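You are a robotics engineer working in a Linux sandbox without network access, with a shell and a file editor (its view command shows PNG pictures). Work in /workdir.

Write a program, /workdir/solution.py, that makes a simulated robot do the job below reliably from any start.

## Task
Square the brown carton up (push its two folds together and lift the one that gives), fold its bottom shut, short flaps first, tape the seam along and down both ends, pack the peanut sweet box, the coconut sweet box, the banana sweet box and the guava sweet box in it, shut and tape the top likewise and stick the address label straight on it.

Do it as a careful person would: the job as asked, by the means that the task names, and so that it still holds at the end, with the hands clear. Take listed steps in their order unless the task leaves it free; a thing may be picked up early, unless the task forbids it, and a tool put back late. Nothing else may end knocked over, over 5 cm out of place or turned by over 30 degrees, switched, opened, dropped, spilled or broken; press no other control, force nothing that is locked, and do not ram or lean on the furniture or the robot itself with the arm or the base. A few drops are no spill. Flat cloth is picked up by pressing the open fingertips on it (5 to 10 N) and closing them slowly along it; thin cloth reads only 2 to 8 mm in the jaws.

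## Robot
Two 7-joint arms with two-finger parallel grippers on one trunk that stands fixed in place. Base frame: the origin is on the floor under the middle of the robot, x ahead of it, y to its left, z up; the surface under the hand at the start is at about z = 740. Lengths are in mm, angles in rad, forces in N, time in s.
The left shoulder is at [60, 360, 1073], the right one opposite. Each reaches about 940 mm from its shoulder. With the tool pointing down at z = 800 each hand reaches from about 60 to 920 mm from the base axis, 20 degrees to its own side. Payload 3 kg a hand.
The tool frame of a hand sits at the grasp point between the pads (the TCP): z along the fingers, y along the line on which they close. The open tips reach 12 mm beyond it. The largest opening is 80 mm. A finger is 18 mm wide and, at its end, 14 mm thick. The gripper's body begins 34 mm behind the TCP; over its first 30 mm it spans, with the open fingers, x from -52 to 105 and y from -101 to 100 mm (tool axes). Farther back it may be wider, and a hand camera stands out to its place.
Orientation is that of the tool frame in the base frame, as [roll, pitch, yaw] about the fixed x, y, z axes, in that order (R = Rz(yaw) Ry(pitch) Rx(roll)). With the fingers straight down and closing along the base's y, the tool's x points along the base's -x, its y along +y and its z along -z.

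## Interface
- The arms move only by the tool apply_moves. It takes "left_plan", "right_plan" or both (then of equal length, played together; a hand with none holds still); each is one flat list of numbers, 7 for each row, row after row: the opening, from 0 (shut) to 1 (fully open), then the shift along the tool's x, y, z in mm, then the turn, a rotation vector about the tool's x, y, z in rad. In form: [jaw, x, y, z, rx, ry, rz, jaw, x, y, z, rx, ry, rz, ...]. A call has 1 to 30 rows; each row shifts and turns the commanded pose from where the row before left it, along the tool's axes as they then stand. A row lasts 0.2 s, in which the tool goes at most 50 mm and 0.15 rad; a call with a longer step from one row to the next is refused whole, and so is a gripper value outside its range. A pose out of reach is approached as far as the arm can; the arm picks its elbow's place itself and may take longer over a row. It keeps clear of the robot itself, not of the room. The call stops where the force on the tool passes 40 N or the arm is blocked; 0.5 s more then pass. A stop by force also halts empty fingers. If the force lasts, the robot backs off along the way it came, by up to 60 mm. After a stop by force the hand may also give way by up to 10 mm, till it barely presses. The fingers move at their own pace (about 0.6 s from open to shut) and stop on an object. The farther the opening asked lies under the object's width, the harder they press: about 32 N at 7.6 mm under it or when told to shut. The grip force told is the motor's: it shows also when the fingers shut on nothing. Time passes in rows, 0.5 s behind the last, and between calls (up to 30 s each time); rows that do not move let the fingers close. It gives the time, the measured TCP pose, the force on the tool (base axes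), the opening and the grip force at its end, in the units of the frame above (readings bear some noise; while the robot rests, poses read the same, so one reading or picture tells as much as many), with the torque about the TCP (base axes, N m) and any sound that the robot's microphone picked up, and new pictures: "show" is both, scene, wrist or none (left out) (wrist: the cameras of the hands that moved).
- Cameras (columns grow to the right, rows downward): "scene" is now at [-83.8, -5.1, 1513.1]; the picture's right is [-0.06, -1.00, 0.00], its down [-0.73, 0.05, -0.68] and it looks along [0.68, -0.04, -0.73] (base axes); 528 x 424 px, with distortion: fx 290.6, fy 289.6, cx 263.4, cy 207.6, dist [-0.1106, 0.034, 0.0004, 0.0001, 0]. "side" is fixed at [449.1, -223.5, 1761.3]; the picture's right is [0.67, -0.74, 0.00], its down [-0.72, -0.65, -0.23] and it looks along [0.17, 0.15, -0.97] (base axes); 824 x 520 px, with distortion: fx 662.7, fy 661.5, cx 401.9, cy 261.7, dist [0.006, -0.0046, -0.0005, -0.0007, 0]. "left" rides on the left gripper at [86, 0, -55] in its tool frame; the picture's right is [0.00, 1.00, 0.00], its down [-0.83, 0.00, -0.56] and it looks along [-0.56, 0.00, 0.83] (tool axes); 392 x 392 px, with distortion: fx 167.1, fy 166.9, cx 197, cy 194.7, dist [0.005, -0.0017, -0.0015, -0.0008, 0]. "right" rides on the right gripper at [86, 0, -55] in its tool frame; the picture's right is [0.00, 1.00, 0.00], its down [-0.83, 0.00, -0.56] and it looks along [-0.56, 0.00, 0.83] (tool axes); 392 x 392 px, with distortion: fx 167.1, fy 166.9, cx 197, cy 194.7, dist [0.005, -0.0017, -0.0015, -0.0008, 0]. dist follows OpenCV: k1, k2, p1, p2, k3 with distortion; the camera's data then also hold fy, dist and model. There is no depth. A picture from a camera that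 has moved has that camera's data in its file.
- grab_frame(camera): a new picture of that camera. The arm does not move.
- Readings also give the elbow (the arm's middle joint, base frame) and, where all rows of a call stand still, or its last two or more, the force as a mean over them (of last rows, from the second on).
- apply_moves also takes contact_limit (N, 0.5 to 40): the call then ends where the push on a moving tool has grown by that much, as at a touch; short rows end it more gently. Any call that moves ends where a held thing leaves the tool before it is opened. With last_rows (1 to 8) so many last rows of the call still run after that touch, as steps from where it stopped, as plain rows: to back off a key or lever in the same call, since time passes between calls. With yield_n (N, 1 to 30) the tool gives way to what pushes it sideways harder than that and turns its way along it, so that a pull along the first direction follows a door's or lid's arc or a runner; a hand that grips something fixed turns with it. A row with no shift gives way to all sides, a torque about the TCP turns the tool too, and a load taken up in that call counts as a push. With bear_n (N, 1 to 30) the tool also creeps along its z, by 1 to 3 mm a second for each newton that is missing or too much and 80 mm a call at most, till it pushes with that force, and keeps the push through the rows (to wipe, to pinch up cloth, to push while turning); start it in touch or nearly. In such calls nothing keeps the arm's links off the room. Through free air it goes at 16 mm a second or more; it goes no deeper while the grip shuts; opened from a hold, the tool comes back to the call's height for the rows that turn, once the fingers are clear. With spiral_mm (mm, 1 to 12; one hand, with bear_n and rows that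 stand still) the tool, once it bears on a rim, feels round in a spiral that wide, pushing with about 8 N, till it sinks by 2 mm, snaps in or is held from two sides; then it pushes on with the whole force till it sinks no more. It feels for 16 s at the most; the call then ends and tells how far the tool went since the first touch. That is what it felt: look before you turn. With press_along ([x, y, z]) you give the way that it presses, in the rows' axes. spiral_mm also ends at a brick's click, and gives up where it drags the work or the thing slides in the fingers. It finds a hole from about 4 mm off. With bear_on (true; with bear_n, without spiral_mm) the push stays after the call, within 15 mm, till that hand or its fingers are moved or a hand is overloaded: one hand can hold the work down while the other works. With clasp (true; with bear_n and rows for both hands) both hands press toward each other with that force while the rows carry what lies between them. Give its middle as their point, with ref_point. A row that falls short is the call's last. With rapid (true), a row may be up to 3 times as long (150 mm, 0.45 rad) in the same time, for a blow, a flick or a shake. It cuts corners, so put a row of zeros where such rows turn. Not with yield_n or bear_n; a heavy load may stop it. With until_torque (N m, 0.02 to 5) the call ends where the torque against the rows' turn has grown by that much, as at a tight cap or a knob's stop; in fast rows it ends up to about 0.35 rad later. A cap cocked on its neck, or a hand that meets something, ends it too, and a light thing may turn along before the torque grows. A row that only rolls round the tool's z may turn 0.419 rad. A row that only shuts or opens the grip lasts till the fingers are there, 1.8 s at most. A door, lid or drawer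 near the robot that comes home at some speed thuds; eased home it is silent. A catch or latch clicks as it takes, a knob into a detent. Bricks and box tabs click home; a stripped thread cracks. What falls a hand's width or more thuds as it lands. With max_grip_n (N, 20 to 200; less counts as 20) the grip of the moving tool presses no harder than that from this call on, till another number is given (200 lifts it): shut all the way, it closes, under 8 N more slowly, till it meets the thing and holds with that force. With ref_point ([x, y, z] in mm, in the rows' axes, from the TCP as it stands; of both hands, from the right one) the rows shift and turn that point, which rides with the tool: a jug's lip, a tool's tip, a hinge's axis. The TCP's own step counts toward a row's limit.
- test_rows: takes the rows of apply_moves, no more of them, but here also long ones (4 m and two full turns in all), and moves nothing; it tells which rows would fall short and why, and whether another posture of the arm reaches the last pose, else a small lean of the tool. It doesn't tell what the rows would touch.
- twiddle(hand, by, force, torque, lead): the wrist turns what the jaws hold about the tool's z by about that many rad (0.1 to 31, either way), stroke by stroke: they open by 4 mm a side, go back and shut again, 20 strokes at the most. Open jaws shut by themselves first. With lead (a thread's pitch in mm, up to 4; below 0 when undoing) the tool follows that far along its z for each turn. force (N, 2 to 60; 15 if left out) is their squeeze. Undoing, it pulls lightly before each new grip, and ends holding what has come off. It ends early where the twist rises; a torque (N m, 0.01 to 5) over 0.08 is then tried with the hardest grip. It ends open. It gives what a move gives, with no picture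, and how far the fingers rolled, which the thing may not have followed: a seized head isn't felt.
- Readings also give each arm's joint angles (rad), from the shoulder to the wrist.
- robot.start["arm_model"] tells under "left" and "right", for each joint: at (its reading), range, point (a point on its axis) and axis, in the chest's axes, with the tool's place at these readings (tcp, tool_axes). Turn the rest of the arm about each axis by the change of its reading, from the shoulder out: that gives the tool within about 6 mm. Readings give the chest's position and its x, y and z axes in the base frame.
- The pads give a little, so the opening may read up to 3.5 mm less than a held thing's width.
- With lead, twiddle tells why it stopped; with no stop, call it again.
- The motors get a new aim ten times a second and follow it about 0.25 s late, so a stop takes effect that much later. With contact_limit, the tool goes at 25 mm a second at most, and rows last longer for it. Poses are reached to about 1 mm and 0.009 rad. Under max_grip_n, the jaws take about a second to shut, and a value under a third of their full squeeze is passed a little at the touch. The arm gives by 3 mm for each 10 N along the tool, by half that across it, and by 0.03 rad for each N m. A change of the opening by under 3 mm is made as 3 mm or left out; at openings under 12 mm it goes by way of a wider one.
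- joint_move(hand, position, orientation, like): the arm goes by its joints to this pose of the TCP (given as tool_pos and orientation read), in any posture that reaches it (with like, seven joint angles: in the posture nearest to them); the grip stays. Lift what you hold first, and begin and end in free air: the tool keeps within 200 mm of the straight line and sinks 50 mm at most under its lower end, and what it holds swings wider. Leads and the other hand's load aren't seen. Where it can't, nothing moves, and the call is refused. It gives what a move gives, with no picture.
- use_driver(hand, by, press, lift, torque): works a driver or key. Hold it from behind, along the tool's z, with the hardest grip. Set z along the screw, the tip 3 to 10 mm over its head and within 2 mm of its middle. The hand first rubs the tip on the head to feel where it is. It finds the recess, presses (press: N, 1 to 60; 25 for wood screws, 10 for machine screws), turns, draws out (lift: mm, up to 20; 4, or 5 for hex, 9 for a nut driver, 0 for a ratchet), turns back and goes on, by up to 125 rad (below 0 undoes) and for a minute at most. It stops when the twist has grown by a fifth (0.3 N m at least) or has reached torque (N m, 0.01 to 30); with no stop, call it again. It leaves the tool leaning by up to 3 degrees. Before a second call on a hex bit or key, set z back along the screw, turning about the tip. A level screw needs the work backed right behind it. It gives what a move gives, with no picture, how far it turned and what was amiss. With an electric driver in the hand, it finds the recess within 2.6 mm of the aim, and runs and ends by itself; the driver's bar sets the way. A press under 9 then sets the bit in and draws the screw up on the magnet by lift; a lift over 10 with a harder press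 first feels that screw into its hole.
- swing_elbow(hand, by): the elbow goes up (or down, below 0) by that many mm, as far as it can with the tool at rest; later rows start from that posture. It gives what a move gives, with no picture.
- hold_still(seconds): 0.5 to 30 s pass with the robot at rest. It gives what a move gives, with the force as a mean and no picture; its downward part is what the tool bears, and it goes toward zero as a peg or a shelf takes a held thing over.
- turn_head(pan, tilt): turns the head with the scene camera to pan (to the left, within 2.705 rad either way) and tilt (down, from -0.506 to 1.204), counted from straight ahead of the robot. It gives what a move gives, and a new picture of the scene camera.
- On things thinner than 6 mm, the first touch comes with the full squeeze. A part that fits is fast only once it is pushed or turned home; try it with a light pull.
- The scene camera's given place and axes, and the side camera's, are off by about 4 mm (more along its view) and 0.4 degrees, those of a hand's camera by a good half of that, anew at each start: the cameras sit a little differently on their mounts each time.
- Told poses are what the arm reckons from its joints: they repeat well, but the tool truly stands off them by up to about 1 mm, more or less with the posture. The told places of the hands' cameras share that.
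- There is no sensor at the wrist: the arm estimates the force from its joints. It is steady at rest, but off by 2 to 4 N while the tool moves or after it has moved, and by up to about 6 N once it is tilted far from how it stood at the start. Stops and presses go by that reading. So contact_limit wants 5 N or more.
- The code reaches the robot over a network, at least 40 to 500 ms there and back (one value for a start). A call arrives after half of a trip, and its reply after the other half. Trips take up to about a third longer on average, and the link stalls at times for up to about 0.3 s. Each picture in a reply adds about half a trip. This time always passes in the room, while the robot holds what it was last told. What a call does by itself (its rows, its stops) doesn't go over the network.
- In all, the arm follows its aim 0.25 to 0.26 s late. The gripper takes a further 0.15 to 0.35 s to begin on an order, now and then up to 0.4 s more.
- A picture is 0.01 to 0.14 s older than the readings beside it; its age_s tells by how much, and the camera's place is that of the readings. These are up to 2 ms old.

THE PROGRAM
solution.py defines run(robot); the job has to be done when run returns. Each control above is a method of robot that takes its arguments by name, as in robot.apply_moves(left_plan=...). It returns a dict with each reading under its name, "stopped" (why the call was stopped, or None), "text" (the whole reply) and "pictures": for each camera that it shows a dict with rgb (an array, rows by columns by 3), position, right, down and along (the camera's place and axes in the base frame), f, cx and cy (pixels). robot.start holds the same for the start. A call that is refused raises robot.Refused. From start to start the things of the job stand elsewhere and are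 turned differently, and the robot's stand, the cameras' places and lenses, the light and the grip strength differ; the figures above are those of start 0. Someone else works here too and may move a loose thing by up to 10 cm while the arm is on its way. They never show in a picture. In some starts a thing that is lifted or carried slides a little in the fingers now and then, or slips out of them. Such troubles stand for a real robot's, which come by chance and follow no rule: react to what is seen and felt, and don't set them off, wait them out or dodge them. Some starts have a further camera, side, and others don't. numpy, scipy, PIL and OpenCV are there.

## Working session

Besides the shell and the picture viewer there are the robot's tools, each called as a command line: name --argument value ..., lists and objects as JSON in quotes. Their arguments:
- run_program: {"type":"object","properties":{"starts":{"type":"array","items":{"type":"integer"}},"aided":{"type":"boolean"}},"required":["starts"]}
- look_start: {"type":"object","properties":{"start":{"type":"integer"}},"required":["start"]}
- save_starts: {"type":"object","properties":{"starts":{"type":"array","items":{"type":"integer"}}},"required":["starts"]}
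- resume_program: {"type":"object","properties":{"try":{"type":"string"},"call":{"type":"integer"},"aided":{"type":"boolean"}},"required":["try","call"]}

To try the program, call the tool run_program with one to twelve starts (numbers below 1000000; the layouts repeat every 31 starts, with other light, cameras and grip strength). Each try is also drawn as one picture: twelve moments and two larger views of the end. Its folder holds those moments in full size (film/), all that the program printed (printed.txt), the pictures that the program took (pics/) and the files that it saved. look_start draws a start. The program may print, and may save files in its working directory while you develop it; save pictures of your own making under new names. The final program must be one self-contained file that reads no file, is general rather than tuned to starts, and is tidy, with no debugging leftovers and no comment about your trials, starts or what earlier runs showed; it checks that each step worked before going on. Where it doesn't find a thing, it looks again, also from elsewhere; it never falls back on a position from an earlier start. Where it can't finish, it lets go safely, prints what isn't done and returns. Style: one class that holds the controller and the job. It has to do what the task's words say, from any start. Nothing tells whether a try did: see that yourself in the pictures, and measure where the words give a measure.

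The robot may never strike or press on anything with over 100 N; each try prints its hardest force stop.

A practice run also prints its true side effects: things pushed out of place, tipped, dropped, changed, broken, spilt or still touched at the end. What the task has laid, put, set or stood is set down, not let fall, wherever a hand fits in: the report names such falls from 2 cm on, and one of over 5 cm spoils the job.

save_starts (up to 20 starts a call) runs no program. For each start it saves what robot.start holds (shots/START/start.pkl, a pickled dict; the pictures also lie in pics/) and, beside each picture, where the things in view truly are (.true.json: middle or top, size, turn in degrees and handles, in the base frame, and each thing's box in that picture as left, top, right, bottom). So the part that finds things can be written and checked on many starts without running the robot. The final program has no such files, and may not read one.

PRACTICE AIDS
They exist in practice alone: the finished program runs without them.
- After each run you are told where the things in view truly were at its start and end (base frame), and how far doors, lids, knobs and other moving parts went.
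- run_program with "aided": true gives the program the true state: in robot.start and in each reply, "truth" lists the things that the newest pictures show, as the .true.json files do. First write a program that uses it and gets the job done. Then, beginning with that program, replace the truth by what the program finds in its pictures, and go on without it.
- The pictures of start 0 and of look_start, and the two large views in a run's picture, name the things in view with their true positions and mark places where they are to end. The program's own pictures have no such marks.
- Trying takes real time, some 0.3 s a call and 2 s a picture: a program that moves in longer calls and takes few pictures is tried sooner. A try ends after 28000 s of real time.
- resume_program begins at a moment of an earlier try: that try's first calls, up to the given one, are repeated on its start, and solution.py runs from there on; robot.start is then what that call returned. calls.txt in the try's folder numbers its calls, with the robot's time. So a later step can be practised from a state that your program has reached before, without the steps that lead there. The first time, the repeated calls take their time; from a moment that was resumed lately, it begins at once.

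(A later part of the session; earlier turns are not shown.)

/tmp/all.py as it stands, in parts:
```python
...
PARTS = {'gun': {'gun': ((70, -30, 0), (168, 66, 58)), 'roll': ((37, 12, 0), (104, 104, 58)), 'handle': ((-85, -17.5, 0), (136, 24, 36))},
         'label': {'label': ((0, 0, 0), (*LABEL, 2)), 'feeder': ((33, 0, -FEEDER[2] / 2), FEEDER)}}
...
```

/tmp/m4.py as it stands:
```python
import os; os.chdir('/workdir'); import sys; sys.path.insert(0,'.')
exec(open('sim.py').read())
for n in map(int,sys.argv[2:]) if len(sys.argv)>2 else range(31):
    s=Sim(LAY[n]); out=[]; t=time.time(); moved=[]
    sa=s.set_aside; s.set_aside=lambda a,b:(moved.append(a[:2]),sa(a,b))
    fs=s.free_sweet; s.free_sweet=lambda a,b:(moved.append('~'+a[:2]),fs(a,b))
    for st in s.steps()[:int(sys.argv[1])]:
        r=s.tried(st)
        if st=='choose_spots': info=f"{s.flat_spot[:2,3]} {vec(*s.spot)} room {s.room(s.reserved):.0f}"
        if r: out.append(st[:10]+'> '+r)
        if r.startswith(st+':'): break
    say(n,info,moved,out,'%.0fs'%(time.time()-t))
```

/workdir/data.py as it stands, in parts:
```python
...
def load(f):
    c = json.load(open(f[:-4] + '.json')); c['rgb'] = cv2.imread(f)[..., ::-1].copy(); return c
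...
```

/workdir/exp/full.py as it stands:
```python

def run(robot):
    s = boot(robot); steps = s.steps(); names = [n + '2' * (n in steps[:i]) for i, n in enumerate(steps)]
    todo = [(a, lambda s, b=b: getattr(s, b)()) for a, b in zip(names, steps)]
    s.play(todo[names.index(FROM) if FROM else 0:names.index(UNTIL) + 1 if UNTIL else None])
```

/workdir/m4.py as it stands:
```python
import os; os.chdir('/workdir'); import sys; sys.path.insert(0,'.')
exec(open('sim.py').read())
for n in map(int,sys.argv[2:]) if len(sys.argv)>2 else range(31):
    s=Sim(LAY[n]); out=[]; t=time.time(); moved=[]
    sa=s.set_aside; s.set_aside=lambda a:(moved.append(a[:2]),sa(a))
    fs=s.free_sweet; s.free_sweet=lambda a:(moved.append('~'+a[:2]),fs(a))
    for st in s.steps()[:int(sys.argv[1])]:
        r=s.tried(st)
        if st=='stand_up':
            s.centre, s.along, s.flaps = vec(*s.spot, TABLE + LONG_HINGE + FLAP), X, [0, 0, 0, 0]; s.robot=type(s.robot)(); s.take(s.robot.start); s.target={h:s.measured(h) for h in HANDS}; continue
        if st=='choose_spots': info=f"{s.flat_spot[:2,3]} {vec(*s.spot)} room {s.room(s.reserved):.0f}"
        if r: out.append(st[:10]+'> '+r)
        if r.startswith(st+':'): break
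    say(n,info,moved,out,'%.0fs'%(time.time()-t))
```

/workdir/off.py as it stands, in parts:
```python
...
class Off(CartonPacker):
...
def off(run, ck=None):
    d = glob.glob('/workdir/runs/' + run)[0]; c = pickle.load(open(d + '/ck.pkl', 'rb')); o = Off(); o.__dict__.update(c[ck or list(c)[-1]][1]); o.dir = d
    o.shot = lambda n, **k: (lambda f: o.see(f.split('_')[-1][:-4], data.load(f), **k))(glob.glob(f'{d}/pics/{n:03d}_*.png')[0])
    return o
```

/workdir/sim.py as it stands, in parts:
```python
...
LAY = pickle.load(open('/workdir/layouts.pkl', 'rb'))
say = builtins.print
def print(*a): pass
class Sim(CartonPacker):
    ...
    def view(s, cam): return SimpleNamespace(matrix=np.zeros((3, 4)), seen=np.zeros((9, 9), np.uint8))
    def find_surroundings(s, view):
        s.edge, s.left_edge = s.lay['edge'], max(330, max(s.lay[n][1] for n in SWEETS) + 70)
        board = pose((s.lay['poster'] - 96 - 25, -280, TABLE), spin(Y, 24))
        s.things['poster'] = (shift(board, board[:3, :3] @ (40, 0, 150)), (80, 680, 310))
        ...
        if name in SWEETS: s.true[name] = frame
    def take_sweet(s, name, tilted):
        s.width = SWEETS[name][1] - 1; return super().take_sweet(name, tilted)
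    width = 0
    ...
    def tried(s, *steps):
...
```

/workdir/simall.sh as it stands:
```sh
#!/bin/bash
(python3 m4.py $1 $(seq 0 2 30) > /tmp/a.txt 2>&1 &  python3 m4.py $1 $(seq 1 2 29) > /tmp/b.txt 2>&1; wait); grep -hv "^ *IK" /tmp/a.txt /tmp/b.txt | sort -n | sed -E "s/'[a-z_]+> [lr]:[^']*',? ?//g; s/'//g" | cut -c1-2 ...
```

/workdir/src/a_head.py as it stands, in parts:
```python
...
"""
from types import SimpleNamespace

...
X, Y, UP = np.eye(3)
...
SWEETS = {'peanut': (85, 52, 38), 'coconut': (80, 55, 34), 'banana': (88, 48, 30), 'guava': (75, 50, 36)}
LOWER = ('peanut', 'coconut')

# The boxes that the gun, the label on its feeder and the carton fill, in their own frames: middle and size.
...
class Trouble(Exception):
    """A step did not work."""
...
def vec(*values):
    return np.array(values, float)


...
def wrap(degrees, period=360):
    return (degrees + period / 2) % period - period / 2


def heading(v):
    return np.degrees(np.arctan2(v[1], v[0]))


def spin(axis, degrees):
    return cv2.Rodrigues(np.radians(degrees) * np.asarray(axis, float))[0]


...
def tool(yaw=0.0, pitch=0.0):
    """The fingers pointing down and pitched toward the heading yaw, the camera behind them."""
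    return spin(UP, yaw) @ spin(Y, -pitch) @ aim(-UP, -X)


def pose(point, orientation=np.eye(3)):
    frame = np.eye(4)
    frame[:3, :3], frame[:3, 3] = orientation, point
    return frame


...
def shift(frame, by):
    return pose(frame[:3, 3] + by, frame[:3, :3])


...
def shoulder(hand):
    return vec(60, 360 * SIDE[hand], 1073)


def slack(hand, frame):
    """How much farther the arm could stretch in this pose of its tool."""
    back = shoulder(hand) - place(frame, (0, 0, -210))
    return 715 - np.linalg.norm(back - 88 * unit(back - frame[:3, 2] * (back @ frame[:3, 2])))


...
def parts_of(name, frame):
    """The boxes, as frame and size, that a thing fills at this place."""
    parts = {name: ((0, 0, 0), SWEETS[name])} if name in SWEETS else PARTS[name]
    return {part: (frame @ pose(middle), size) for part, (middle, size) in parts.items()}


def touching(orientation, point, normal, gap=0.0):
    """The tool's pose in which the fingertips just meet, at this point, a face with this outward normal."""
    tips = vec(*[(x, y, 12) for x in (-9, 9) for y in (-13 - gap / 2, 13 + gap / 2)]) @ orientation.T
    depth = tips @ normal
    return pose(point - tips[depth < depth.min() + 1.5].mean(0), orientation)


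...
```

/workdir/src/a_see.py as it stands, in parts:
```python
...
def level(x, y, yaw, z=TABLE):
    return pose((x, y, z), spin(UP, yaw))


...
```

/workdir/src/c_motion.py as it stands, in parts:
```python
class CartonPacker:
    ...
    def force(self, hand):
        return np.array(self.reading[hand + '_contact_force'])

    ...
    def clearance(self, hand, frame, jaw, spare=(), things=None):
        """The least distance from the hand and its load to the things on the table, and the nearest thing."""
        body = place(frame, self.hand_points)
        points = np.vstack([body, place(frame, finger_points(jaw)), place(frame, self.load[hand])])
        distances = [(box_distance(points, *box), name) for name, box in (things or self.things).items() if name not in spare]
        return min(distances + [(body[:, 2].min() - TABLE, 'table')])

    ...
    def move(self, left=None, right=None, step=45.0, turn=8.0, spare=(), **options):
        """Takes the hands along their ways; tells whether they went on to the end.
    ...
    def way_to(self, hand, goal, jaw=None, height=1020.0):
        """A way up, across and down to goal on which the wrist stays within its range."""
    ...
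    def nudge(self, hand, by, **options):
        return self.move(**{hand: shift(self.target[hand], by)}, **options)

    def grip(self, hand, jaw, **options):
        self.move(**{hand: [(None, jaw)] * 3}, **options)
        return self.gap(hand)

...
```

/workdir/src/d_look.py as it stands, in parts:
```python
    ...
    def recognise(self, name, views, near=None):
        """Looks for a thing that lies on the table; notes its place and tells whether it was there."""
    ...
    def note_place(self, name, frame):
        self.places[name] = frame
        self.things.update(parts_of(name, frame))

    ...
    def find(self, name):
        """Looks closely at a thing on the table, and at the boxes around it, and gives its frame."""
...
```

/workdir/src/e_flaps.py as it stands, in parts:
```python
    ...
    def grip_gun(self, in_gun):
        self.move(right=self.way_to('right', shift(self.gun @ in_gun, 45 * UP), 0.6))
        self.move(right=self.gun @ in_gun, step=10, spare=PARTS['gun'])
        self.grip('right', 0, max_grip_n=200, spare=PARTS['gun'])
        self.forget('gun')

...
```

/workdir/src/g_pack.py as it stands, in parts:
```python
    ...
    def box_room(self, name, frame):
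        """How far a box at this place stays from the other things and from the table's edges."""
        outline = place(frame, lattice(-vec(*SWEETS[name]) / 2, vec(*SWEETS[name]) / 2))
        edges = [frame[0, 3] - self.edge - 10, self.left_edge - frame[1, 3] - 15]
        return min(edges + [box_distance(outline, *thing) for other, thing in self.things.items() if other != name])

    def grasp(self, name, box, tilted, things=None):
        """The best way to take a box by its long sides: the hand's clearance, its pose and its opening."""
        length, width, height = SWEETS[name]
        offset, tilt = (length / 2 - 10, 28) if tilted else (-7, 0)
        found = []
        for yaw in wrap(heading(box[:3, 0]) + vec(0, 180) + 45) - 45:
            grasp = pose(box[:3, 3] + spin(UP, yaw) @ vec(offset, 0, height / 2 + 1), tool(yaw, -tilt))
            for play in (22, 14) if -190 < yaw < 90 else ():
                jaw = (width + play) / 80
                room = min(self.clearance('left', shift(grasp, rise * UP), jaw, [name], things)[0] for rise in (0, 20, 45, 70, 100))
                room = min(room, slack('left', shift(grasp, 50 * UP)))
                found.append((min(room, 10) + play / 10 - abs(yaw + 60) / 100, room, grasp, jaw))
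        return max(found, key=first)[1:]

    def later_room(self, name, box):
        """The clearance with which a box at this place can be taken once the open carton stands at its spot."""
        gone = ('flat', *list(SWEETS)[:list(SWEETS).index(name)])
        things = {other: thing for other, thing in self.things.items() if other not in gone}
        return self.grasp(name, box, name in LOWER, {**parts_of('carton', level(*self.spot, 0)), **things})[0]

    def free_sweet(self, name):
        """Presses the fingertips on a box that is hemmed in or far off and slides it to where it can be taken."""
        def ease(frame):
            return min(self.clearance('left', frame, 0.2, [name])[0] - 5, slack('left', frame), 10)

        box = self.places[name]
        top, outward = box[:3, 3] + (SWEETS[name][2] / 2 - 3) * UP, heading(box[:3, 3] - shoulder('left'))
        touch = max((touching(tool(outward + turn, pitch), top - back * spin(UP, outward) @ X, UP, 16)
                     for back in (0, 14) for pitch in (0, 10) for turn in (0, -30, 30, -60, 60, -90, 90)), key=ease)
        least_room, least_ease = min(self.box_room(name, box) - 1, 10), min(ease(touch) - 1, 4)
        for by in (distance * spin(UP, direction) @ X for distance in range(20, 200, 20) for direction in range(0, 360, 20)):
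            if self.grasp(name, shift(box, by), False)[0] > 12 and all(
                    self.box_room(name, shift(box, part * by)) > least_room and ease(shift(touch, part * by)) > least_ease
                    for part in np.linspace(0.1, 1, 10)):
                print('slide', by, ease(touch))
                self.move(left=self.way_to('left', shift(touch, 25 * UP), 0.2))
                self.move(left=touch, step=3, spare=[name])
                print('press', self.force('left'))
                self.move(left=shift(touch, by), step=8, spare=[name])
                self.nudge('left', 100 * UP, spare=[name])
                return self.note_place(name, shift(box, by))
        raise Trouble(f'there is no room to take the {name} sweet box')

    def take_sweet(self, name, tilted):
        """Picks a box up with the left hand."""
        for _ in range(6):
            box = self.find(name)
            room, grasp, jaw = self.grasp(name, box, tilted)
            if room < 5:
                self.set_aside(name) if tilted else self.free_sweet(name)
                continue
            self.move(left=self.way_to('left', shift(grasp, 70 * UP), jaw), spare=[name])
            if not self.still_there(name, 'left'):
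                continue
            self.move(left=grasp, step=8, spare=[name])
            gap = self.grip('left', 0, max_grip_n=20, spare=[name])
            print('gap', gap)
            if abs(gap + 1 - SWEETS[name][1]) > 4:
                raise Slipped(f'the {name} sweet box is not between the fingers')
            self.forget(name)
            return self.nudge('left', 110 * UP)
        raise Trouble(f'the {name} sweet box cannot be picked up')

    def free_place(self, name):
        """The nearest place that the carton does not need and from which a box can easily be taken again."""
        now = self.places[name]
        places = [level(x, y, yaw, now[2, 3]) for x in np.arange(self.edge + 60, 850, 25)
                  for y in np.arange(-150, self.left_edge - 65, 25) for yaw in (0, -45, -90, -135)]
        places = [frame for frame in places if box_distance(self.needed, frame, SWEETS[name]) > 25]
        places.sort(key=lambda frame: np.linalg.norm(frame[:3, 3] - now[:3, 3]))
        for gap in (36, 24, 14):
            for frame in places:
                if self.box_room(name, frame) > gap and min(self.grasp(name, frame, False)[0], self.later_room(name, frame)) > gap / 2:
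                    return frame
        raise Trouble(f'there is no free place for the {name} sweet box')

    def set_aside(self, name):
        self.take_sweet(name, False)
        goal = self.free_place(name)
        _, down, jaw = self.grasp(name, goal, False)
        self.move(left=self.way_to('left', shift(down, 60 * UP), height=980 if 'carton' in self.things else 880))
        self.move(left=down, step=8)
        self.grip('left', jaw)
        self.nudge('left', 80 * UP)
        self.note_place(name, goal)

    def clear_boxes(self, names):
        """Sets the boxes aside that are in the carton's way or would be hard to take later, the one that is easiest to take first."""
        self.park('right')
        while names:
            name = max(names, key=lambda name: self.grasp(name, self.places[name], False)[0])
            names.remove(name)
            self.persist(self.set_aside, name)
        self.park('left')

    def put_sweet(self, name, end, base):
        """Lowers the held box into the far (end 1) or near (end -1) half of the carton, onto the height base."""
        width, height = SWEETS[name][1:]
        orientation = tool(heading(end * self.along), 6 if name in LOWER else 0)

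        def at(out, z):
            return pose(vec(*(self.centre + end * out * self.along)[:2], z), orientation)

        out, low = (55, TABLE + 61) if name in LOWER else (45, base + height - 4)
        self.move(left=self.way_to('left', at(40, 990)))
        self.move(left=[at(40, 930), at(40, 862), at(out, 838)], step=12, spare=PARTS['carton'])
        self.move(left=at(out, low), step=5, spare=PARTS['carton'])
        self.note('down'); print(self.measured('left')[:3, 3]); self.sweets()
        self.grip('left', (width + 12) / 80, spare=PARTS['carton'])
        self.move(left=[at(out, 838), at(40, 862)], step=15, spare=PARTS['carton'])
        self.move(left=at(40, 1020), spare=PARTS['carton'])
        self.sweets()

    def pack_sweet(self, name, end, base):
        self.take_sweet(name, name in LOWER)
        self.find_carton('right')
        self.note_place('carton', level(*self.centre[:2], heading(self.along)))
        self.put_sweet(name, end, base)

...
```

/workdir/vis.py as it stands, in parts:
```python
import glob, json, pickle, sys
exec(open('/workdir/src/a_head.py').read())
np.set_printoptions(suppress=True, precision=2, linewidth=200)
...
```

View /workdir/v/m.png

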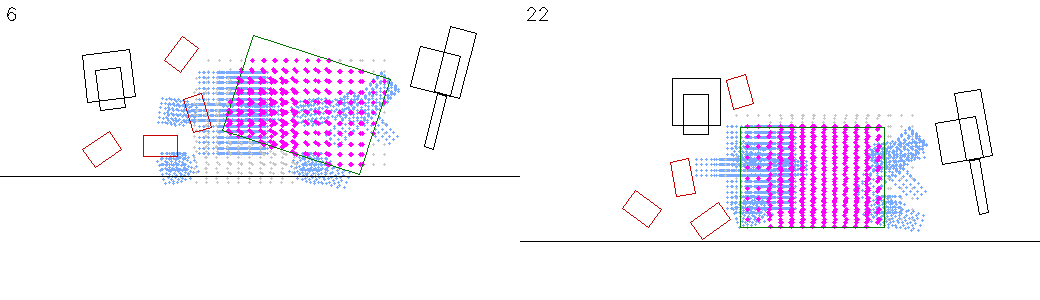

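```bash
cd /workdir; cat > /tmp/t4.py <<'E'
exec(open('/workdir/off.py').read())
L=pickle.load(open('layouts.pkl','rb'))
for n in range(31):
    o=Off(); st=pickle.load(open(f'shots/{n}/start.pkl','rb')); o.reading=dict(st); o.pic=st['pictures']['scene']; o.edge=L[n]['edge']
    v=o.view('scene'); o.find_surroundings(v); my=max(L[n][k][1] for k in SWEETS); L[n]['left']=o.left_edge; print(n,o.left_edge,my,end=' | ')
pickle.dump(L,open('layouts.pkl','wb'))
E
python3 /tmp/t4.py
python3 - <<'E'
def sub(p, a, b, n=1):
    s=open(p).read(); assert s.count(a)>=1, (p,a); open(p,'w').write(s.replace(a,b) if n==0 else s.replace(a,b,n))
sub('sim.py',"max(330, max(s.lay[n][1] for n in SWEETS) + 70)","max(s.lay['left'], max(s.lay[n][1] for n in SWEETS) + 50)")
s=open('src/g_pack.py').read()
a=s.index("    def grasp("); b=s.index("    def later_room")
s=s[:a]+'''    def grasp(self, name, box, pitches, things=None):
        """The best way to take a box by its long sides with the hand at one of these pitches."""
        length, width, height = SWEETS[name]
        found = []
        for yaw, pitch, play in product(wrap(heading(box[:3, 0]) + vec(0, 180) + 45) - 45, pitches, (22, 14)):
            offset, jaw = length / 2 - 10 if pitch < 0 else -7, (width + play) / 80
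            frame = pose(box[:3, 3] + spin(UP, yaw) @ vec(offset, 0, height / 2 + 1), tool(yaw, pitch))
            room = min(self.clearance('left', shift(frame, rise * UP), jaw, [name], things)[0] for rise in (0, 20, 45, 70, 100))
            room = min(room, slack('left', frame) + 3, 190 + yaw, 95 - yaw)
            merit = min(room, 12) + play / 10 - abs(yaw + 60) / 100 - abs(pitch) / 10
            found.append((merit, SimpleNamespace(room=room, frame=frame, jaw=jaw, pitch=pitch)))
        return max(found, key=first)[1]

'''+s[b:]
s=s.replace("name in LOWER, {**parts_of('carton', level(*self.spot, 0)), **things})[0]","[PACKING_PITCH[name]], {**parts_of('carton', level(*self.spot, 0)), **things}).room")
s=s.replace("self.grasp(name, shift(box, by), False)[0] > 12","self.grasp(name, shift(box, by), ASIDE_PITCHES).room > 10")
s=s.replace("def take_sweet(self, name, tilted):","def take_sweet(self, name, pitches, make_room):")
s=s.replace('''"""Picks a box up with the left hand."""''','''"""Picks a box up with the left hand and gives the hand's pitch."""''')
s=s.replace("""            box = self.find(name)
            room, grasp, jaw = self.grasp(name, box, tilted)
            if room < 5:
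                self.set_aside(name) if tilted else self.free_sweet(name)
""","""            grasp = self.grasp(name, self.find(name), pitches)
            if grasp.room < 5:
                make_room(name)
""")
s=s.replace("shift(grasp, 70 * UP), jaw)","shift(grasp.frame, 70 * UP), grasp.jaw)").replace("self.move(left=grasp, step","self.move(left=grasp.frame, step")
s=s.replace("            return self.nudge('left', 110 * UP)\n","            self.nudge('left', 110 * UP)\n            return grasp.pitch\n")
s=s.replace("def free_place(self, name):","def free_place(self, name, pitch):").replace("self.grasp(name, frame, False)[0], self.later","self.grasp(name, frame, [pitch]).room, self.later")
s=s.replace("""        self.take_sweet(name, False)
        goal = self.free_place(name)
        _, down, jaw = self.grasp(name, goal, False)
        self.move(left=self.way_to('left', shift(down, 60 * UP), height=980 if 'carton' in self.things else 880))
        self.move(left=down, step=8)
        self.grip('left', jaw)
""","""        pitch = self.take_sweet(name, ASIDE_PITCHES, self.free_sweet)
        goal = self.free_place(name, pitch)
        down = self.grasp(name, goal, [pitch])
        self.move(left=self.way_to('left', shift(down.frame, 60 * UP), height=980 if 'carton' in self.things else 880))
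        self.move(left=down.frame, step=8)
        self.grip('left', down.jaw)
""")
s=s.replace("self.grasp(name, self.places[name], False)[0])","self.grasp(name, self.places[name], ASIDE_PITCHES).room)")
s=s.replace("self.take_sweet(name, name in LOWER)","self.take_sweet(name, [PACKING_PITCH[name]], self.set_aside)")
s=s.replace("        width, height = SWEETS[name][1:]\n","        width, height = SWEETS[name][1:]\n        tilted = PACKING_PITCH[name] < 0\n").replace("if name in LOWER","if tilted")
open('src/g_pack.py','w').write(s)
sub('src/a_head.py',"LOWER = ('peanut', 'coconut')\n","PACKING_PITCH, ASIDE_PITCHES = {'peanut': -28, 'coconut': -28, 'banana': 0, 'guava': 0}, (0, 16)\n")
sub('src/a_head.py',"from types import","from itertools import product\nfrom types import")
sub('sim.py',"def take_sweet(s, name, tilted):","def take_sweet(s, name, *a):")
sub('sim.py',"take_sweet(name, tilted)","take_sweet(name, *a)")
E
./simall.sh 16
```

```text
0 396.0 244.0 | 1 328.0 116.0 | 2 440.0 258.0 | 3 336.0 176.0 | 4 540.0 292.0 | 5 340.0 179.0 | 6 484.0 294.0 | 7 436.0 277.0 | 8 348.0 164.0 | 9 492.0 301.0 | 10 544.0 340.0 | 11 528.0 351.0 | 12 508.0 304.0 | 13 348.0 155.0 | 14 344.0 130.0 | 15 348.0 133.0 | 16 328.0 214.0 | 17 412.0 204.0 | 18 396.0 215.0 | 19 396.0 195.0 | 20 336.0 207.0 | 21 376.0 189.0 | 22 432.0 246.0 | 23 444.0 314.0 | 24 488.0 241.0 | 25 444.0 176.0 | 26 388.0 251.0 | 27 396.0 146.0 | 28 536.0 343.0 | 29 504.0 317.0 | 30 400.0 253.0 | 0 [ 566. -280.] [ 571. -195.] room 48 [ba, gu, ~gu] [] 11s
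1 [ 635. -240.] [ 615. -135.] room 22 [co, pe, ba] [] 8s
2 [ 604. -240.] [ 609. -150.] room 22 [pe, ba] [] 7s
3 [ 587. -320.] [ 587. -180.] room 45 [pe, ba] [] 9s
4 [ 587. -160.] [ 567. -195.] room 23 [ba, gu] [] 7s
5 [ 531. -360.] [ 546. -240.] room 8 [pe] [] 6s
6 [ 718. -180.] [673. -60.] room 34 [pe, co, ba, gu] [] 14s
7 [ 581. -280.] [ 565. -195.] room 23 [pe] [] 6s
8 [ 610. -300.] [ 615. -135.] room 55 [co, pe, gu, ~gu, ba, ~ba] [] 9s
9 [ 689. -180.] [654. -90.] room 25 [pe, ba] [] 7s
10 [ 583. -120.] [ 565. -195.] room 26 [pe] [] 6s
11 [ 612. -180.] [ 567. -195.] room 26 [gu] [] 6s
12 [ 612. -240.] [ 567. -195.] room 23 [ba] [] 6s
13 [ 602. -300.] [ 557. -210.] room 34 [pe, gu, ~gu] [] 8s
14 [ 635. -280.] [ 615. -150.] room 39 [pe, co, ba] [] 7s
15 [ 581. -340.] [ 531. -225.] room 56 [pe, ba, ~ba] [] 8s
16 [ 587. -320.] [ 567. -195.] room 26 [pe, ba] [] 6s
17 [ 658. -260.] [ 613. -150.] room 39 [ba, pe] [] 7s
18 [ 606. -300.] [ 596. -165.] room 50 [ba, co, pe, ~pe] [] 9s
19 [ 635. -280.] [ 600. -165.] room 23 [pe, ba, ~ba] [] 10s
20 [ 612. -300.] [ 567. -195.] room 24 [ba, pe, ~pe] [] 9s
21 [ 566. -280.] [ 535. -225.] room 20 [pe, ba] [] 7s
22 [ 581. -200.] [ 565. -195.] room 18 [pe, gu, ~gu] [square_up> square_up: there is no room to take the guava sweet box <lambda>:6] 8s
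23 [ 656. -260.] [ 611. -150.] room 31 [pe] [] 6s
24 [ 440. -120.] [ 520. -180.] room 23 [pe, ba] [] 9s
25 [ 585. -240.] [ 565. -195.] room 36 [pe] [] 7s
26 [ 440. -260.] [ 505. -270.] room 10 [pe, ba] [] 8s
27 [ 637. -280.] [ 602. -150.] room 76 [pe, ba, gu] [] 8s
28 [ 633. -120.] [ 613. -150.] room 22 [pe] [] 6s
29 [ 635. -200.] [ 635. -120.] room 56 [ba, pe] [] 7s
30 [ 508. -280.] [ 535. -225.] room 31 [pe, ~pe, ba, ~ba] [] 9s
```

```bash
cd /workdir; cat > /tmp/t5.py <<'E'
import os; os.chdir('/workdir'); import sys; sys.path.insert(0,'.')
exec(open('sim.py').read())
s=Sim(LAY[22]); s.tried('survey','choose_spots'); name='guava'; box=s.places[name]
top, outward = box[:3, 3] + (SWEETS[name][2] / 2 - 3) * UP, heading(box[:3, 3] - shoulder('left'))
for back in (0,14):
  for pitch in (0,10):
    say(back,pitch,[(turn,round(s.clearance('left',f,0.2,[name])[0]),round(slack('left',f))) for turn in (0,-30,30,-60,60,-90,90) for f in [touching(tool(outward + turn, pitch), top - back * spin(UP, outward) @ X, UP, 16)]])
say(s.box_room(name,box))
for d in (20,40,60,80):
    say(d,[(a,round(s.grasp(name,shift(box,by),ASIDE_PITCHES).room),round(s.box_room(name,shift(box,by)))) for a in range(160,341,20) for by in [d*spin(UP,a)@X]])
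E
python3 /tmp/t5.py
```

```text
0 0 [(0, 5, 3), (-30, 7, 3), (30, 4, 3), (-60, 15, 3), (60, 4, 3), (-90, 5, 3), (90, 5, 3)]
0 10 [(0, 0, 29), (-30, -2, 26), (30, 1, 26), (-60, -2, 16), (60, 2, 16), (-90, -2, 2), (90, 7, 2)]
14 0 [(0, 5, 17), (-30, 5, 17), (30, 4, 17), (-60, 15, 17), (60, 4, 17), (-90, 5, 17), (90, 5, 17)]
14 10 [(0, 2, 43), (-30, -2, 40), (30, 1, 40), (-60, -2, 30), (60, 1, 30), (-90, -2, 16), (90, 7, 16)]
15.146140151428767
20 [(160, -11, 8), (180, -6, 15), (200, -3, 22), (220, -3, 28), (240, -3, 32), (260, -3, 35), (280, -3, 35), (300, -6, 33), (320, -9, 30), (340, -9, 25)]
40 [(160, -14, 1), (180, -6, 10), (200, -3, 9), (220, -3, 16), (240, -3, 26), (260, -3, 39), (280, -4, 53), (300, -6, 41), (320, -10, 30), (340, -10, 23)]
60 [(160, -16, -5), (180, -4, 0), (200, 0, 0), (220, -1, 0), (240, 2, 16), (260, 9, 36), (280, 7, 50), (300, -5, 31), (320, -12, 15), (340, -12, 5)]
80 [(160, -3, -12), (180, 0, 0), (200, 5, 0), (220, 3, 0), (240, 19, 6), (260, 16, 32), (280, -6, 47), (300, -23, 21), (320, -31, 1), (340, -31, -10)]
```

```bash
cd /workdir; python3 - <<'E'
s=open('src/g_pack.py').read()
a=s.index("    def free_sweet("); b=s.index("    def take_sweet")
s=s[:a]+'''    def free_sweet(self, name):
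        """Presses the fingertips on a box that is hemmed in or far off and slides it to where it can be taken."""
        def ease(frame):
            return min(self.clearance('left', frame, 0.2, [name])[0] - 4, slack('left', frame))

        box = self.places[name]
        top, outward = box[:3, 3] + (SWEETS[name][2] / 2 - 3) * UP, heading(box[:3, 3] - shoulder('left'))
        touch = max((touching(tool(outward + turn, pitch), top - back * spin(UP, outward) @ X, UP, 16)
                     for back in (0, 14) for pitch in (0, 10) for turn in (0, -30, 30, -60, 60, -90, 90)), key=lambda frame: min(ease(frame), 10))
        for margin, distance, direction in product((10, 6), range(20, 200, 15), range(0, 360, 12)):
            by = distance * spin(UP, direction) @ X
            least_room, least_ease = min(self.box_room(name, box) - 1, margin - 4), min(ease(touch) - 1, margin - 6)
            if (all(self.box_room(name, shift(box, part * by)) > least_room and ease(shift(touch, part * by)) > least_ease
                    for part in np.linspace(1, 0, distance // 15, endpoint=False))
                    and self.grasp(name, shift(box, by), ASIDE_PITCHES).room > margin):
                print('slide', by, ease(touch))
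                self.move(left=self.way_to('left', shift(touch, 25 * UP), 0.2))
                self.move(left=touch, step=3, spare=[name])
                print('press', self.force('left'))
                self.move(left=shift(touch, by), step=8, spare=[name])
                self.nudge('left', 100 * UP, spare=[name])
                return self.note_place(name, shift(box, by))
        raise Trouble(f'there is no room to take the {name} sweet box')

'''+s[b:]
open('src/g_pack.py','w').write(s)
def sub(p, a, b, n=1):
    s=open(p).read(); assert s.count(a)>=1, (p,a); open(p,'w').write(s.replace(a,b) if n==0 else s.replace(a,b,n))
sub('src/e_flaps.py',"""        self.move(right=self.way_to('right', shift(self.gun @ in_gun, 45 * UP), 0.6))
        self.move(right=self.gun @ in_gun, step=10, spare=PARTS['gun'])
""","""        self.move(right=self.way_to('right', shift(self.gun @ in_gun, 45 * UP), 0.6))
        self.recognise('gun', [self.view('right')], self.gun[:3, 3])
        self.move(right=self.gun @ in_gun, step=10, spare=PARTS['gun'])
""")
E
python3 m4.py 16 22 0 8 13 15 18 19 20 30 | grep -v "^ *IK" | cut -c1-150; ./mk exp/full.py
```

```text
22 [ 581. -200.] [ 565. -195.] room 18 ['pe', 'gu', '~gu'] ['fold_long_> l:fold_long_flaps:0.04', 'tape> l:grip:0.63 l:hold_seam:0.64 l:run_tape:0.63'
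0 [ 566. -280.] [ 571. -195.] room 48 ['ba', 'gu', '~gu'] [] 8s
8 [ 610. -300.] [ 615. -135.] room 55 ['co', 'pe', 'gu', '~gu', 'ba', '~ba'] ['tape> l:grip:0.34 l:hold_seam:0.36 l:run_tape:0.34'] 9s
13 [ 602. -300.] [ 557. -210.] room 34 ['pe', 'gu', '~gu'] [] 9s
15 [ 581. -340.] [ 531. -225.] room 56 ['pe', 'ba', '~ba'] [] 8s
18 [ 606. -300.] [ 596. -165.] room 50 ['ba', 'co', 'pe', '~pe'] [] 10s
19 [ 635. -280.] [ 600. -165.] room 23 ['pe', 'ba', '~ba'] ['tape> l:grip:0.50 l:hold_seam:0.52 l:run_tape:0.50'] 10s
20 [ 612. -300.] [ 567. -195.] room 24 ['ba', 'pe', '~pe'] [] 8s
30 [ 508. -280.] [ 535. -225.] room 31 ['pe', '~pe', 'ba', '~ba'] [] 10s
```

run_program --starts '[1,5,22,6]' --aided true

```text
start 1: the program ran to its end; ended at 950 s after 712 calls; force stops 0; side effects: peanut sweet box was let fall 2 cm into its place; coconut sweet box was let fall 2 cm into its place; picture: runs/087_start1/film.png
truly, at the start (base frame, mm): peanut sweet box middle [590.0, -40.0, 759.0], turned -87.0 degrees; brown carton inside top [763.0, -187.0, 818.0], turned -179.0 degrees; coconut sweet box middle [552.0, 102.0, 757.0], turned -16.0 degrees; banana sweet box middle [721.0, -27.0, 755.0], turned -173.0 degrees; guava sweet box middle [662.0, 116.0, 758.0], turned 82.0 degrees; address label middle [813.0, 10.0, 815.0], turned -90.0 degrees; brown carton right top flap middle [586.0, -320.0, 744.0], turned to -0.0 degrees (shut 90.0, open 0.0); brown carton back top flap middle [616.0, -323.0, 751.0], turned to 0.0 degrees (shut 90.0, open 0.0); brown carton back wall middle [614.0, -234.0, 751.0], turned to 178.0 degrees (shut 90.0, open 0.0); brown carton right bottom flap middle [582.0, -150.0, 744.0], turned to -0.0 degrees (shut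 90.0, open 0.0); brown carton back bottom flap middle [612.0, -146.0, 751.0], turned to 0.0 degrees (shut 90.0, open 0.0); brown carton front top flap middle [766.0, -320.0, 742.0], turned to 0.0 degrees (shut 90.0, open 0.0); brown carton left top flap middle [796.0, -315.0, 748.0], turned to 0.0 degrees (shut 90.0, open 0.0); brown carton left wall middle [794.0, -231.0, 748.0], turned to 2.0 degrees (shut 90.0, open 0.0); brown carton front bottom flap middle [762.0, -142.0, 742.0], turned to 0.0 degrees (shut 90.0, open 0.0); brown carton left bottom flap middle [792.0, -146.0, 748.0], turned to 0.0 degrees (shut 90.0, open 0.0)
truly, at the end (base frame, mm): brown carton middle [581.0, -106.0, 792.0], turned -1.0 degrees; address label middle [564.0, -142.0, 845.0], turned -91.0 degrees; brown carton back top flap middle [578.0, -222.0, 843.0], turned to 90.3 degrees (shut 90.0, open 0.0); brown carton left top flap middle [510.0, -181.0, 839.0], turned to 89.9 degrees (shut 90.0, open 0.0); brown carton back wall middle [577.0, -260.0, 792.0], turned to 90.2 degrees (shut 90.0, open 0.0); brown carton right top flap middle [647.0, -185.0, 839.0], turned to 90.0 degrees (shut 90.0, open 0.0); brown carton front top flap middle [580.0, -144.0, 843.0], turned to 90.3 degrees (shut 90.0, open 0.0); brown carton left wall middle [472.0, -181.0, 792.0], turned to 89.8 degrees (shut 90.0, open 0.0); brown carton right wall middle [686.0, -186.0, 792.0], turned to 89.8 degrees (shut 90.0, open 0.0)
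truly, parts that move: brown carton right top flap turns from 90 (shut) to 0 (open) degrees: -0 at the start, -0.1 to 104 on the way, 90 at the end; brown carton back top flap turns from 90 (shut) to 0 (open) degrees: 0 at the start, -77.4 to 90.3 on the way, 90.3 at the end; brown carton back wall turns from 90 (shut) to 0 (open) degrees: 178 at the start, 45 to 178 on the way, 90.2 at the end; brown carton right bottom flap turns from 90 (shut) to 0 (open) degrees: -0 at the start, -0 to 102.9 on the way, 89.7 at the end; brown carton back bottom flap turns from 90 (shut) to 0 (open) degrees: 0 at the start, -76.8 to 90.1 on the way, 90 at the end; brown carton front top flap turns from 90 (shut) to 0 (open) degrees: 0 at the start, -76 to 90.3 on the way, 90.3 at the end; brown carton left top flap turns from 90 (shut) to 0 (open) degrees: 0 at the start, 0 to 102.9 on the way, 89.9 at the end; brown carton left wall turns from 90 (shut) to 0 (open) degrees: 2 at the start, 2 to 135 on the way, 89.8 at the end
DONE

start 5: the program ran to its end; ended at 1000 s after 656 calls; force stops 0; side effects: coconut sweet box was let fall 2 cm into its place; picture: runs/087_start5/film.png
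truly, at the start (base frame, mm): peanut sweet box middle [513.0, -55.0, 759.0], turned 126.0 degrees; brown carton inside top [656.0, -224.0, 818.0], turned -109.0 degrees; coconut sweet box middle [555.0, 179.0, 757.0], turned 104.0 degrees; banana sweet box middle [702.0, 153.0, 755.0], turned -32.0 degrees; guava sweet box middle [544.0, 74.0, 758.0], turned -177.0 degrees; address label middle [656.0, -42.0, 815.0], turned -76.0 degrees; brown carton back bottom flap middle [564.0, -351.0, 751.0], turned to 0.0 degrees (shut 90.0, open 0.0); label feeder middle [688.0, -34.0, 777.0], turned -76.0 degrees; brown carton front bottom flap middle [614.0, -210.0, 742.0], turned to 0.0 degrees (shut 90.0, open 0.0); brown carton back wall middle [648.0, -381.0, 751.0], turned to 178.0 degrees (shut 90.0, open 0.0); brown carton left bottom flap middle [627.0, -183.0, 748.0], turned to 0.0 degrees (shut 90.0, open 0.0); brown carton left wall middle [708.0, -211.0, 748.0], turned to 2.0 degrees (shut 90.0, open 0.0); brown carton back top flap middle [732.0, -410.0, 751.0], turned to 0.0 degrees (shut 90.0, open 0.0); brown carton front top flap middle [781.0, -269.0, 742.0], turned to 0.0 degrees (shut 90.0, open 0.0); brown carton left top flap middle [788.0, -239.0, 748.0], turned to 0.0 degrees (shut 90.0, open 0.0)
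truly, at the end (base frame, mm): brown carton middle [529.0, -160.0, 792.0], turned -1.0 degrees; address label middle [513.0, -200.0, 845.0], turned -91.0 degrees; brown carton back top flap middle [526.0, -275.0, 843.0], turned to 90.2 degrees (shut 90.0, open 0.0); brown carton left top flap middle [458.0, -235.0, 839.0], turned to 89.9 degrees (shut 90.0, open 0.0); brown carton back wall middle [525.0, -313.0, 792.0], turned to 90.1 degrees (shut 90.0, open 0.0); brown carton right top flap middle [596.0, -238.0, 839.0], turned to 89.9 degrees (shut 90.0, open 0.0); brown carton front top flap middle [528.0, -198.0, 843.0], turned to 90.2 degrees (shut 90.0, open 0.0); brown carton left wall middle [420.0, -234.0, 792.0], turned to 89.9 degrees (shut 90.0, open 0.0); brown carton right wall middle [634.0, -239.0, 792.0], turned to 89.9 degrees (shut 90.0, open 0.0)
truly, parts that move: brown carton back bottom flap turns from 90 (shut) to 0 (open) degrees: 0 at the start, -77.8 to 90.3 on the way, 90 at the end; brown carton front bottom flap turns from 90 (shut) to 0 (open) degrees: 0 at the start, -75.9 to 90.3 on the way, 90 at the end; brown carton back wall turns from 90 (shut) to 0 (open) degrees: 178 at the start, 45 to 178 on the way, 90.1 at the end; brown carton left bottom flap turns from 90 (shut) to 0 (open) degrees: 0 at the start, 0 to 107.2 on the way, 89.7 at the end; brown carton left wall turns from 90 (shut) to 0 (open) degrees: 2 at the start, 2 to 135 on the way, 89.9 at the end; brown carton back top flap turns from 90 (shut) to 0 (open) degrees: 0 at the start, -76.5 to 90.3 on the way, 90.2 at the end; brown carton front top flap turns from 90 (shut) to 0 (open) degrees: 0 at the start, -75.8 to 90.3 on the way, 90.2 at the end; brown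 carton left top flap turns from 90 (shut) to 0 (open) degrees: 0 at the start, 0 to 102.8 on the way, 89.9 at the end
DONE

start 22: the program ran to its end; ended at 888 s after 658 calls; force stops 0; side effects: coconut sweet box was let fall 3 cm into its place; picture: runs/087_start22/film.png
truly, at the start (base frame, mm): brown carton middle [556.0, -105.0, 742.0], turned -90.0 degrees; peanut sweet box middle [448.0, 73.0, 759.0], turned -55.0 degrees; brown carton inside top [512.0, -105.0, 818.0], turned -90.0 degrees; coconut sweet box middle [478.0, 246.0, 757.0], turned -126.0 degrees; banana sweet box middle [556.0, 143.0, 755.0], turned -169.0 degrees; guava sweet box middle [770.0, 1.0, 758.0], turned 15.0 degrees; address label middle [713.0, 110.0, 815.0], turned -90.0 degrees; brown carton back top flap middle [644.0, -256.0, 751.0], turned to 0.0 degrees (shut 90.0, open 0.0); brown carton back wall middle [555.0, -255.0, 751.0], turned to 178.0 degrees (shut 90.0, open 0.0); label feeder middle [746.0, 110.0, 777.0], turned -90.0 degrees; brown carton back bottom flap middle [466.0, -255.0, 751.0], turned to 0.0 degrees (shut 90.0, open 0.0); brown carton front top flap middle [645.0, -106.0, 742.0], turned to 0.0 degrees (shut 90.0, open 0.0); brown carton left top flap middle [641.0, -76.0, 748.0], turned to 0.0 degrees (shut 90.0, open 0.0); brown carton left wall middle [556.0, -75.0, 748.0], turned to 2.0 degrees (shut 90.0, open 0.0); brown carton front bottom flap middle [467.0, -105.0, 742.0], turned to 0.0 degrees (shut 90.0, open 0.0); red tape gun middle [614.0, -566.0, 769.0], turned 10.0 degrees
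truly, at the end (base frame, mm): brown carton middle [572.0, -105.0, 792.0], turned 0.0 degrees; address label middle [563.0, -142.0, 845.0], turned -89.0 degrees; brown carton back top flap middle [572.0, -220.0, 843.0], turned to 90.3 degrees (shut 90.0, open 0.0); brown carton left top flap middle [503.0, -181.0, 839.0], turned to 90.0 degrees (shut 90.0, open 0.0); brown carton back wall middle [572.0, -258.0, 792.0], turned to 90.4 degrees (shut 90.0, open 0.0); brown carton front top flap middle [572.0, -143.0, 843.0], turned to 90.3 degrees (shut 90.0, open 0.0); brown carton right top flap middle [641.0, -182.0, 839.0], turned to 90.0 degrees (shut 90.0, open 0.0); brown carton left wall middle [465.0, -182.0, 792.0], turned to 89.6 degrees (shut 90.0, open 0.0); brown carton right wall middle [679.0, -182.0, 792.0], turned to 89.6 degrees (shut 90.0, open 0.0); red tape gun middle [616.0, -569.0, 769.0], turned 10.0 degrees
truly, parts that move: brown carton back top flap turns from 90 (shut) to 0 (open) degrees: 0 at the start, -76.1 to 90.3 on the way, 90.3 at the end; brown carton back wall turns from 90 (shut) to 0 (open) degrees: 178 at the start, 45 to 178 on the way, 90.4 at the end; brown carton back bottom flap turns from 90 (shut) to 0 (open) degrees: 0 at the start, -77.3 to 90.3 on the way, 90 at the end; brown carton front top flap turns from 90 (shut) to 0 (open) degrees: 0 at the start, -76.2 to 90.3 on the way, 90.3 at the end; brown carton left top flap turns from 90 (shut) to 0 (open) degrees: 0 at the start, 0 to 102.5 on the way, 90 at the end; brown carton left wall turns from 90 (shut) to 0 (open) degrees: 2 at the start, 2 to 135 on the way, 89.6 at the end; brown carton front bottom flap turns from 90 (shut) to 0 (open) degrees: 0 at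 the start, -75.3 to 90.3 on the way, 90 at the end; brown carton right top flap turns from 90 (shut) to 0 (open) degrees: -0 at the start, -0.2 to 103.3 on the way, 90 at the end
DONE

start 6: the program ran to its end; ended at 915 s after 555 calls; force stops 0; side effects: parcel left top is still touched; parcel right top is still touched; coconut sweet box was let fall 3 cm into its place; picture: runs/087_start6/film.png
truly, at the start (base frame, mm): peanut sweet box middle [636.0, 150.0, 759.0], turned 90.0 degrees; brown carton inside top [718.0, -132.0, 818.0], turned -108.0 degrees; coconut sweet box middle [626.0, 294.0, 757.0], turned 125.0 degrees; banana sweet box middle [717.0, 56.0, 755.0], turned -163.0 degrees; guava sweet box middle [863.0, 96.0, 758.0], turned 143.0 degrees; address label middle [778.0, 274.0, 815.0], turned -83.0 degrees; brown carton back bottom flap middle [629.0, -261.0, 751.0], turned to 0.0 degrees (shut 90.0, open 0.0); brown carton back wall middle [714.0, -288.0, 751.0], turned to 178.0 degrees (shut 90.0, open 0.0); brown carton front bottom flap middle [676.0, -118.0, 742.0], turned to 0.0 degrees (shut 90.0, open 0.0); brown carton left bottom flap middle [690.0, -91.0, 748.0], turned to 0.0 degrees (shut 90.0, open 0.0); label feeder middle [810.0, 278.0, 777.0], turned -83.0 degrees; brown carton back top flap middle [798.0, -316.0, 751.0], turned to 0.0 degrees (shut 90.0, open 0.0); brown carton left wall middle [770.0, -117.0, 748.0], turned to 2.0 degrees (shut 90.0, open 0.0); brown carton front top flap middle [845.0, -174.0, 742.0], turned to 0.0 degrees (shut 90.0, open 0.0); brown carton left top flap middle [851.0, -144.0, 748.0], turned to 0.0 degrees (shut 90.0, open 0.0)
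truly, at the end (base frame, mm): brown carton middle [663.0, -27.0, 792.0], turned 0.0 degrees; peanut sweet box middle [719.0, -98.0, 766.0], turned -178.0 degrees; brown carton inside top [662.0, -104.0, 748.0], turned 0.0 degrees; coconut sweet box middle [616.0, -103.0, 764.0], turned -2.0 degrees; banana sweet box middle [718.0, -98.0, 800.0], turned -180.0 degrees; guava sweet box middle [614.0, -100.0, 799.0], turned 0.0 degrees; address label middle [778.0, 274.0, 815.0], turned -83.0 degrees; brown carton right top flap middle [732.0, -105.0, 832.0], turned to 101.4 degrees (shut 90.0, open 0.0); brown carton left top flap middle [594.0, -104.0, 832.0], turned to 100.1 degrees (shut 90.0, open 0.0); brown carton right wall middle [770.0, -105.0, 792.0], turned to 89.6 degrees (shut 90.0, open 0.0); brown carton left wall middle [556.0, -104.0, 792.0], turned to 89.6 degrees (shut 90.0, open 0.0); brown carton right bottom flap middle [731.0, -105.0, 745.0], turned to 89.7 degrees (shut 90.0, open 0.0); brown carton left bottom flap middle [594.0, -104.0, 745.0], turned to 89.7 degrees (shut 90.0, open 0.0); brown carton back wall middle [663.0, -181.0, 792.0], turned to 90.4 degrees (shut 90.0, open 0.0); brown carton front top flap middle [663.0, 0.0, 869.0], turned to -46.4 degrees (shut 90.0, open 0.0); brown carton back top flap middle [663.0, -207.0, 871.0], turned to -42.8 degrees (shut 90.0, open 0.0)
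truly, parts that move: brown carton back bottom flap turns from 90 (shut) to 0 (open) degrees: 0 at the start, -77.1 to 90.3 on the way, 90 at the end; brown carton back wall turns from 90 (shut) to 0 (open) degrees: 178 at the start, 45 to 178 on the way, 90.4 at the end; brown carton front bottom flap turns from 90 (shut) to 0 (open) degrees: 0 at the start, -75.6 to 90.3 on the way, 90 at the end; brown carton left bottom flap turns from 90 (shut) to 0 (open) degrees: 0 at the start, 0 to 103.5 on the way, 89.7 at the end; brown carton back top flap turns from 90 (shut) to 0 (open) degrees: 0 at the start, -76.2 to 12.2 on the way, -42.8 at the end; brown carton left wall turns from 90 (shut) to 0 (open) degrees: 2 at the start, 2 to 135 on the way, 89.6 at the end; brown carton front top flap turns from 90 (shut) to 0 (open) degrees: 0 at the start, -83.9 to 12.9 on the way, -46.4 at the end; brown carton left top flap turns from 90 (shut) to 0 (open) degrees: 0 at the start, 0 to 100.1 on the way, 100.1 at the end
TROUBLE fold_short_flaps2 554 out of reach: left hand would fall short: row 10 (row 10: the arm would meet the other arm; short by 13.0 mm and 0.0 rad; no clear posture reaches the last pose from here; it does with the tool turned by [0.0, -0.262, 0.0] rad about the base axes)
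```

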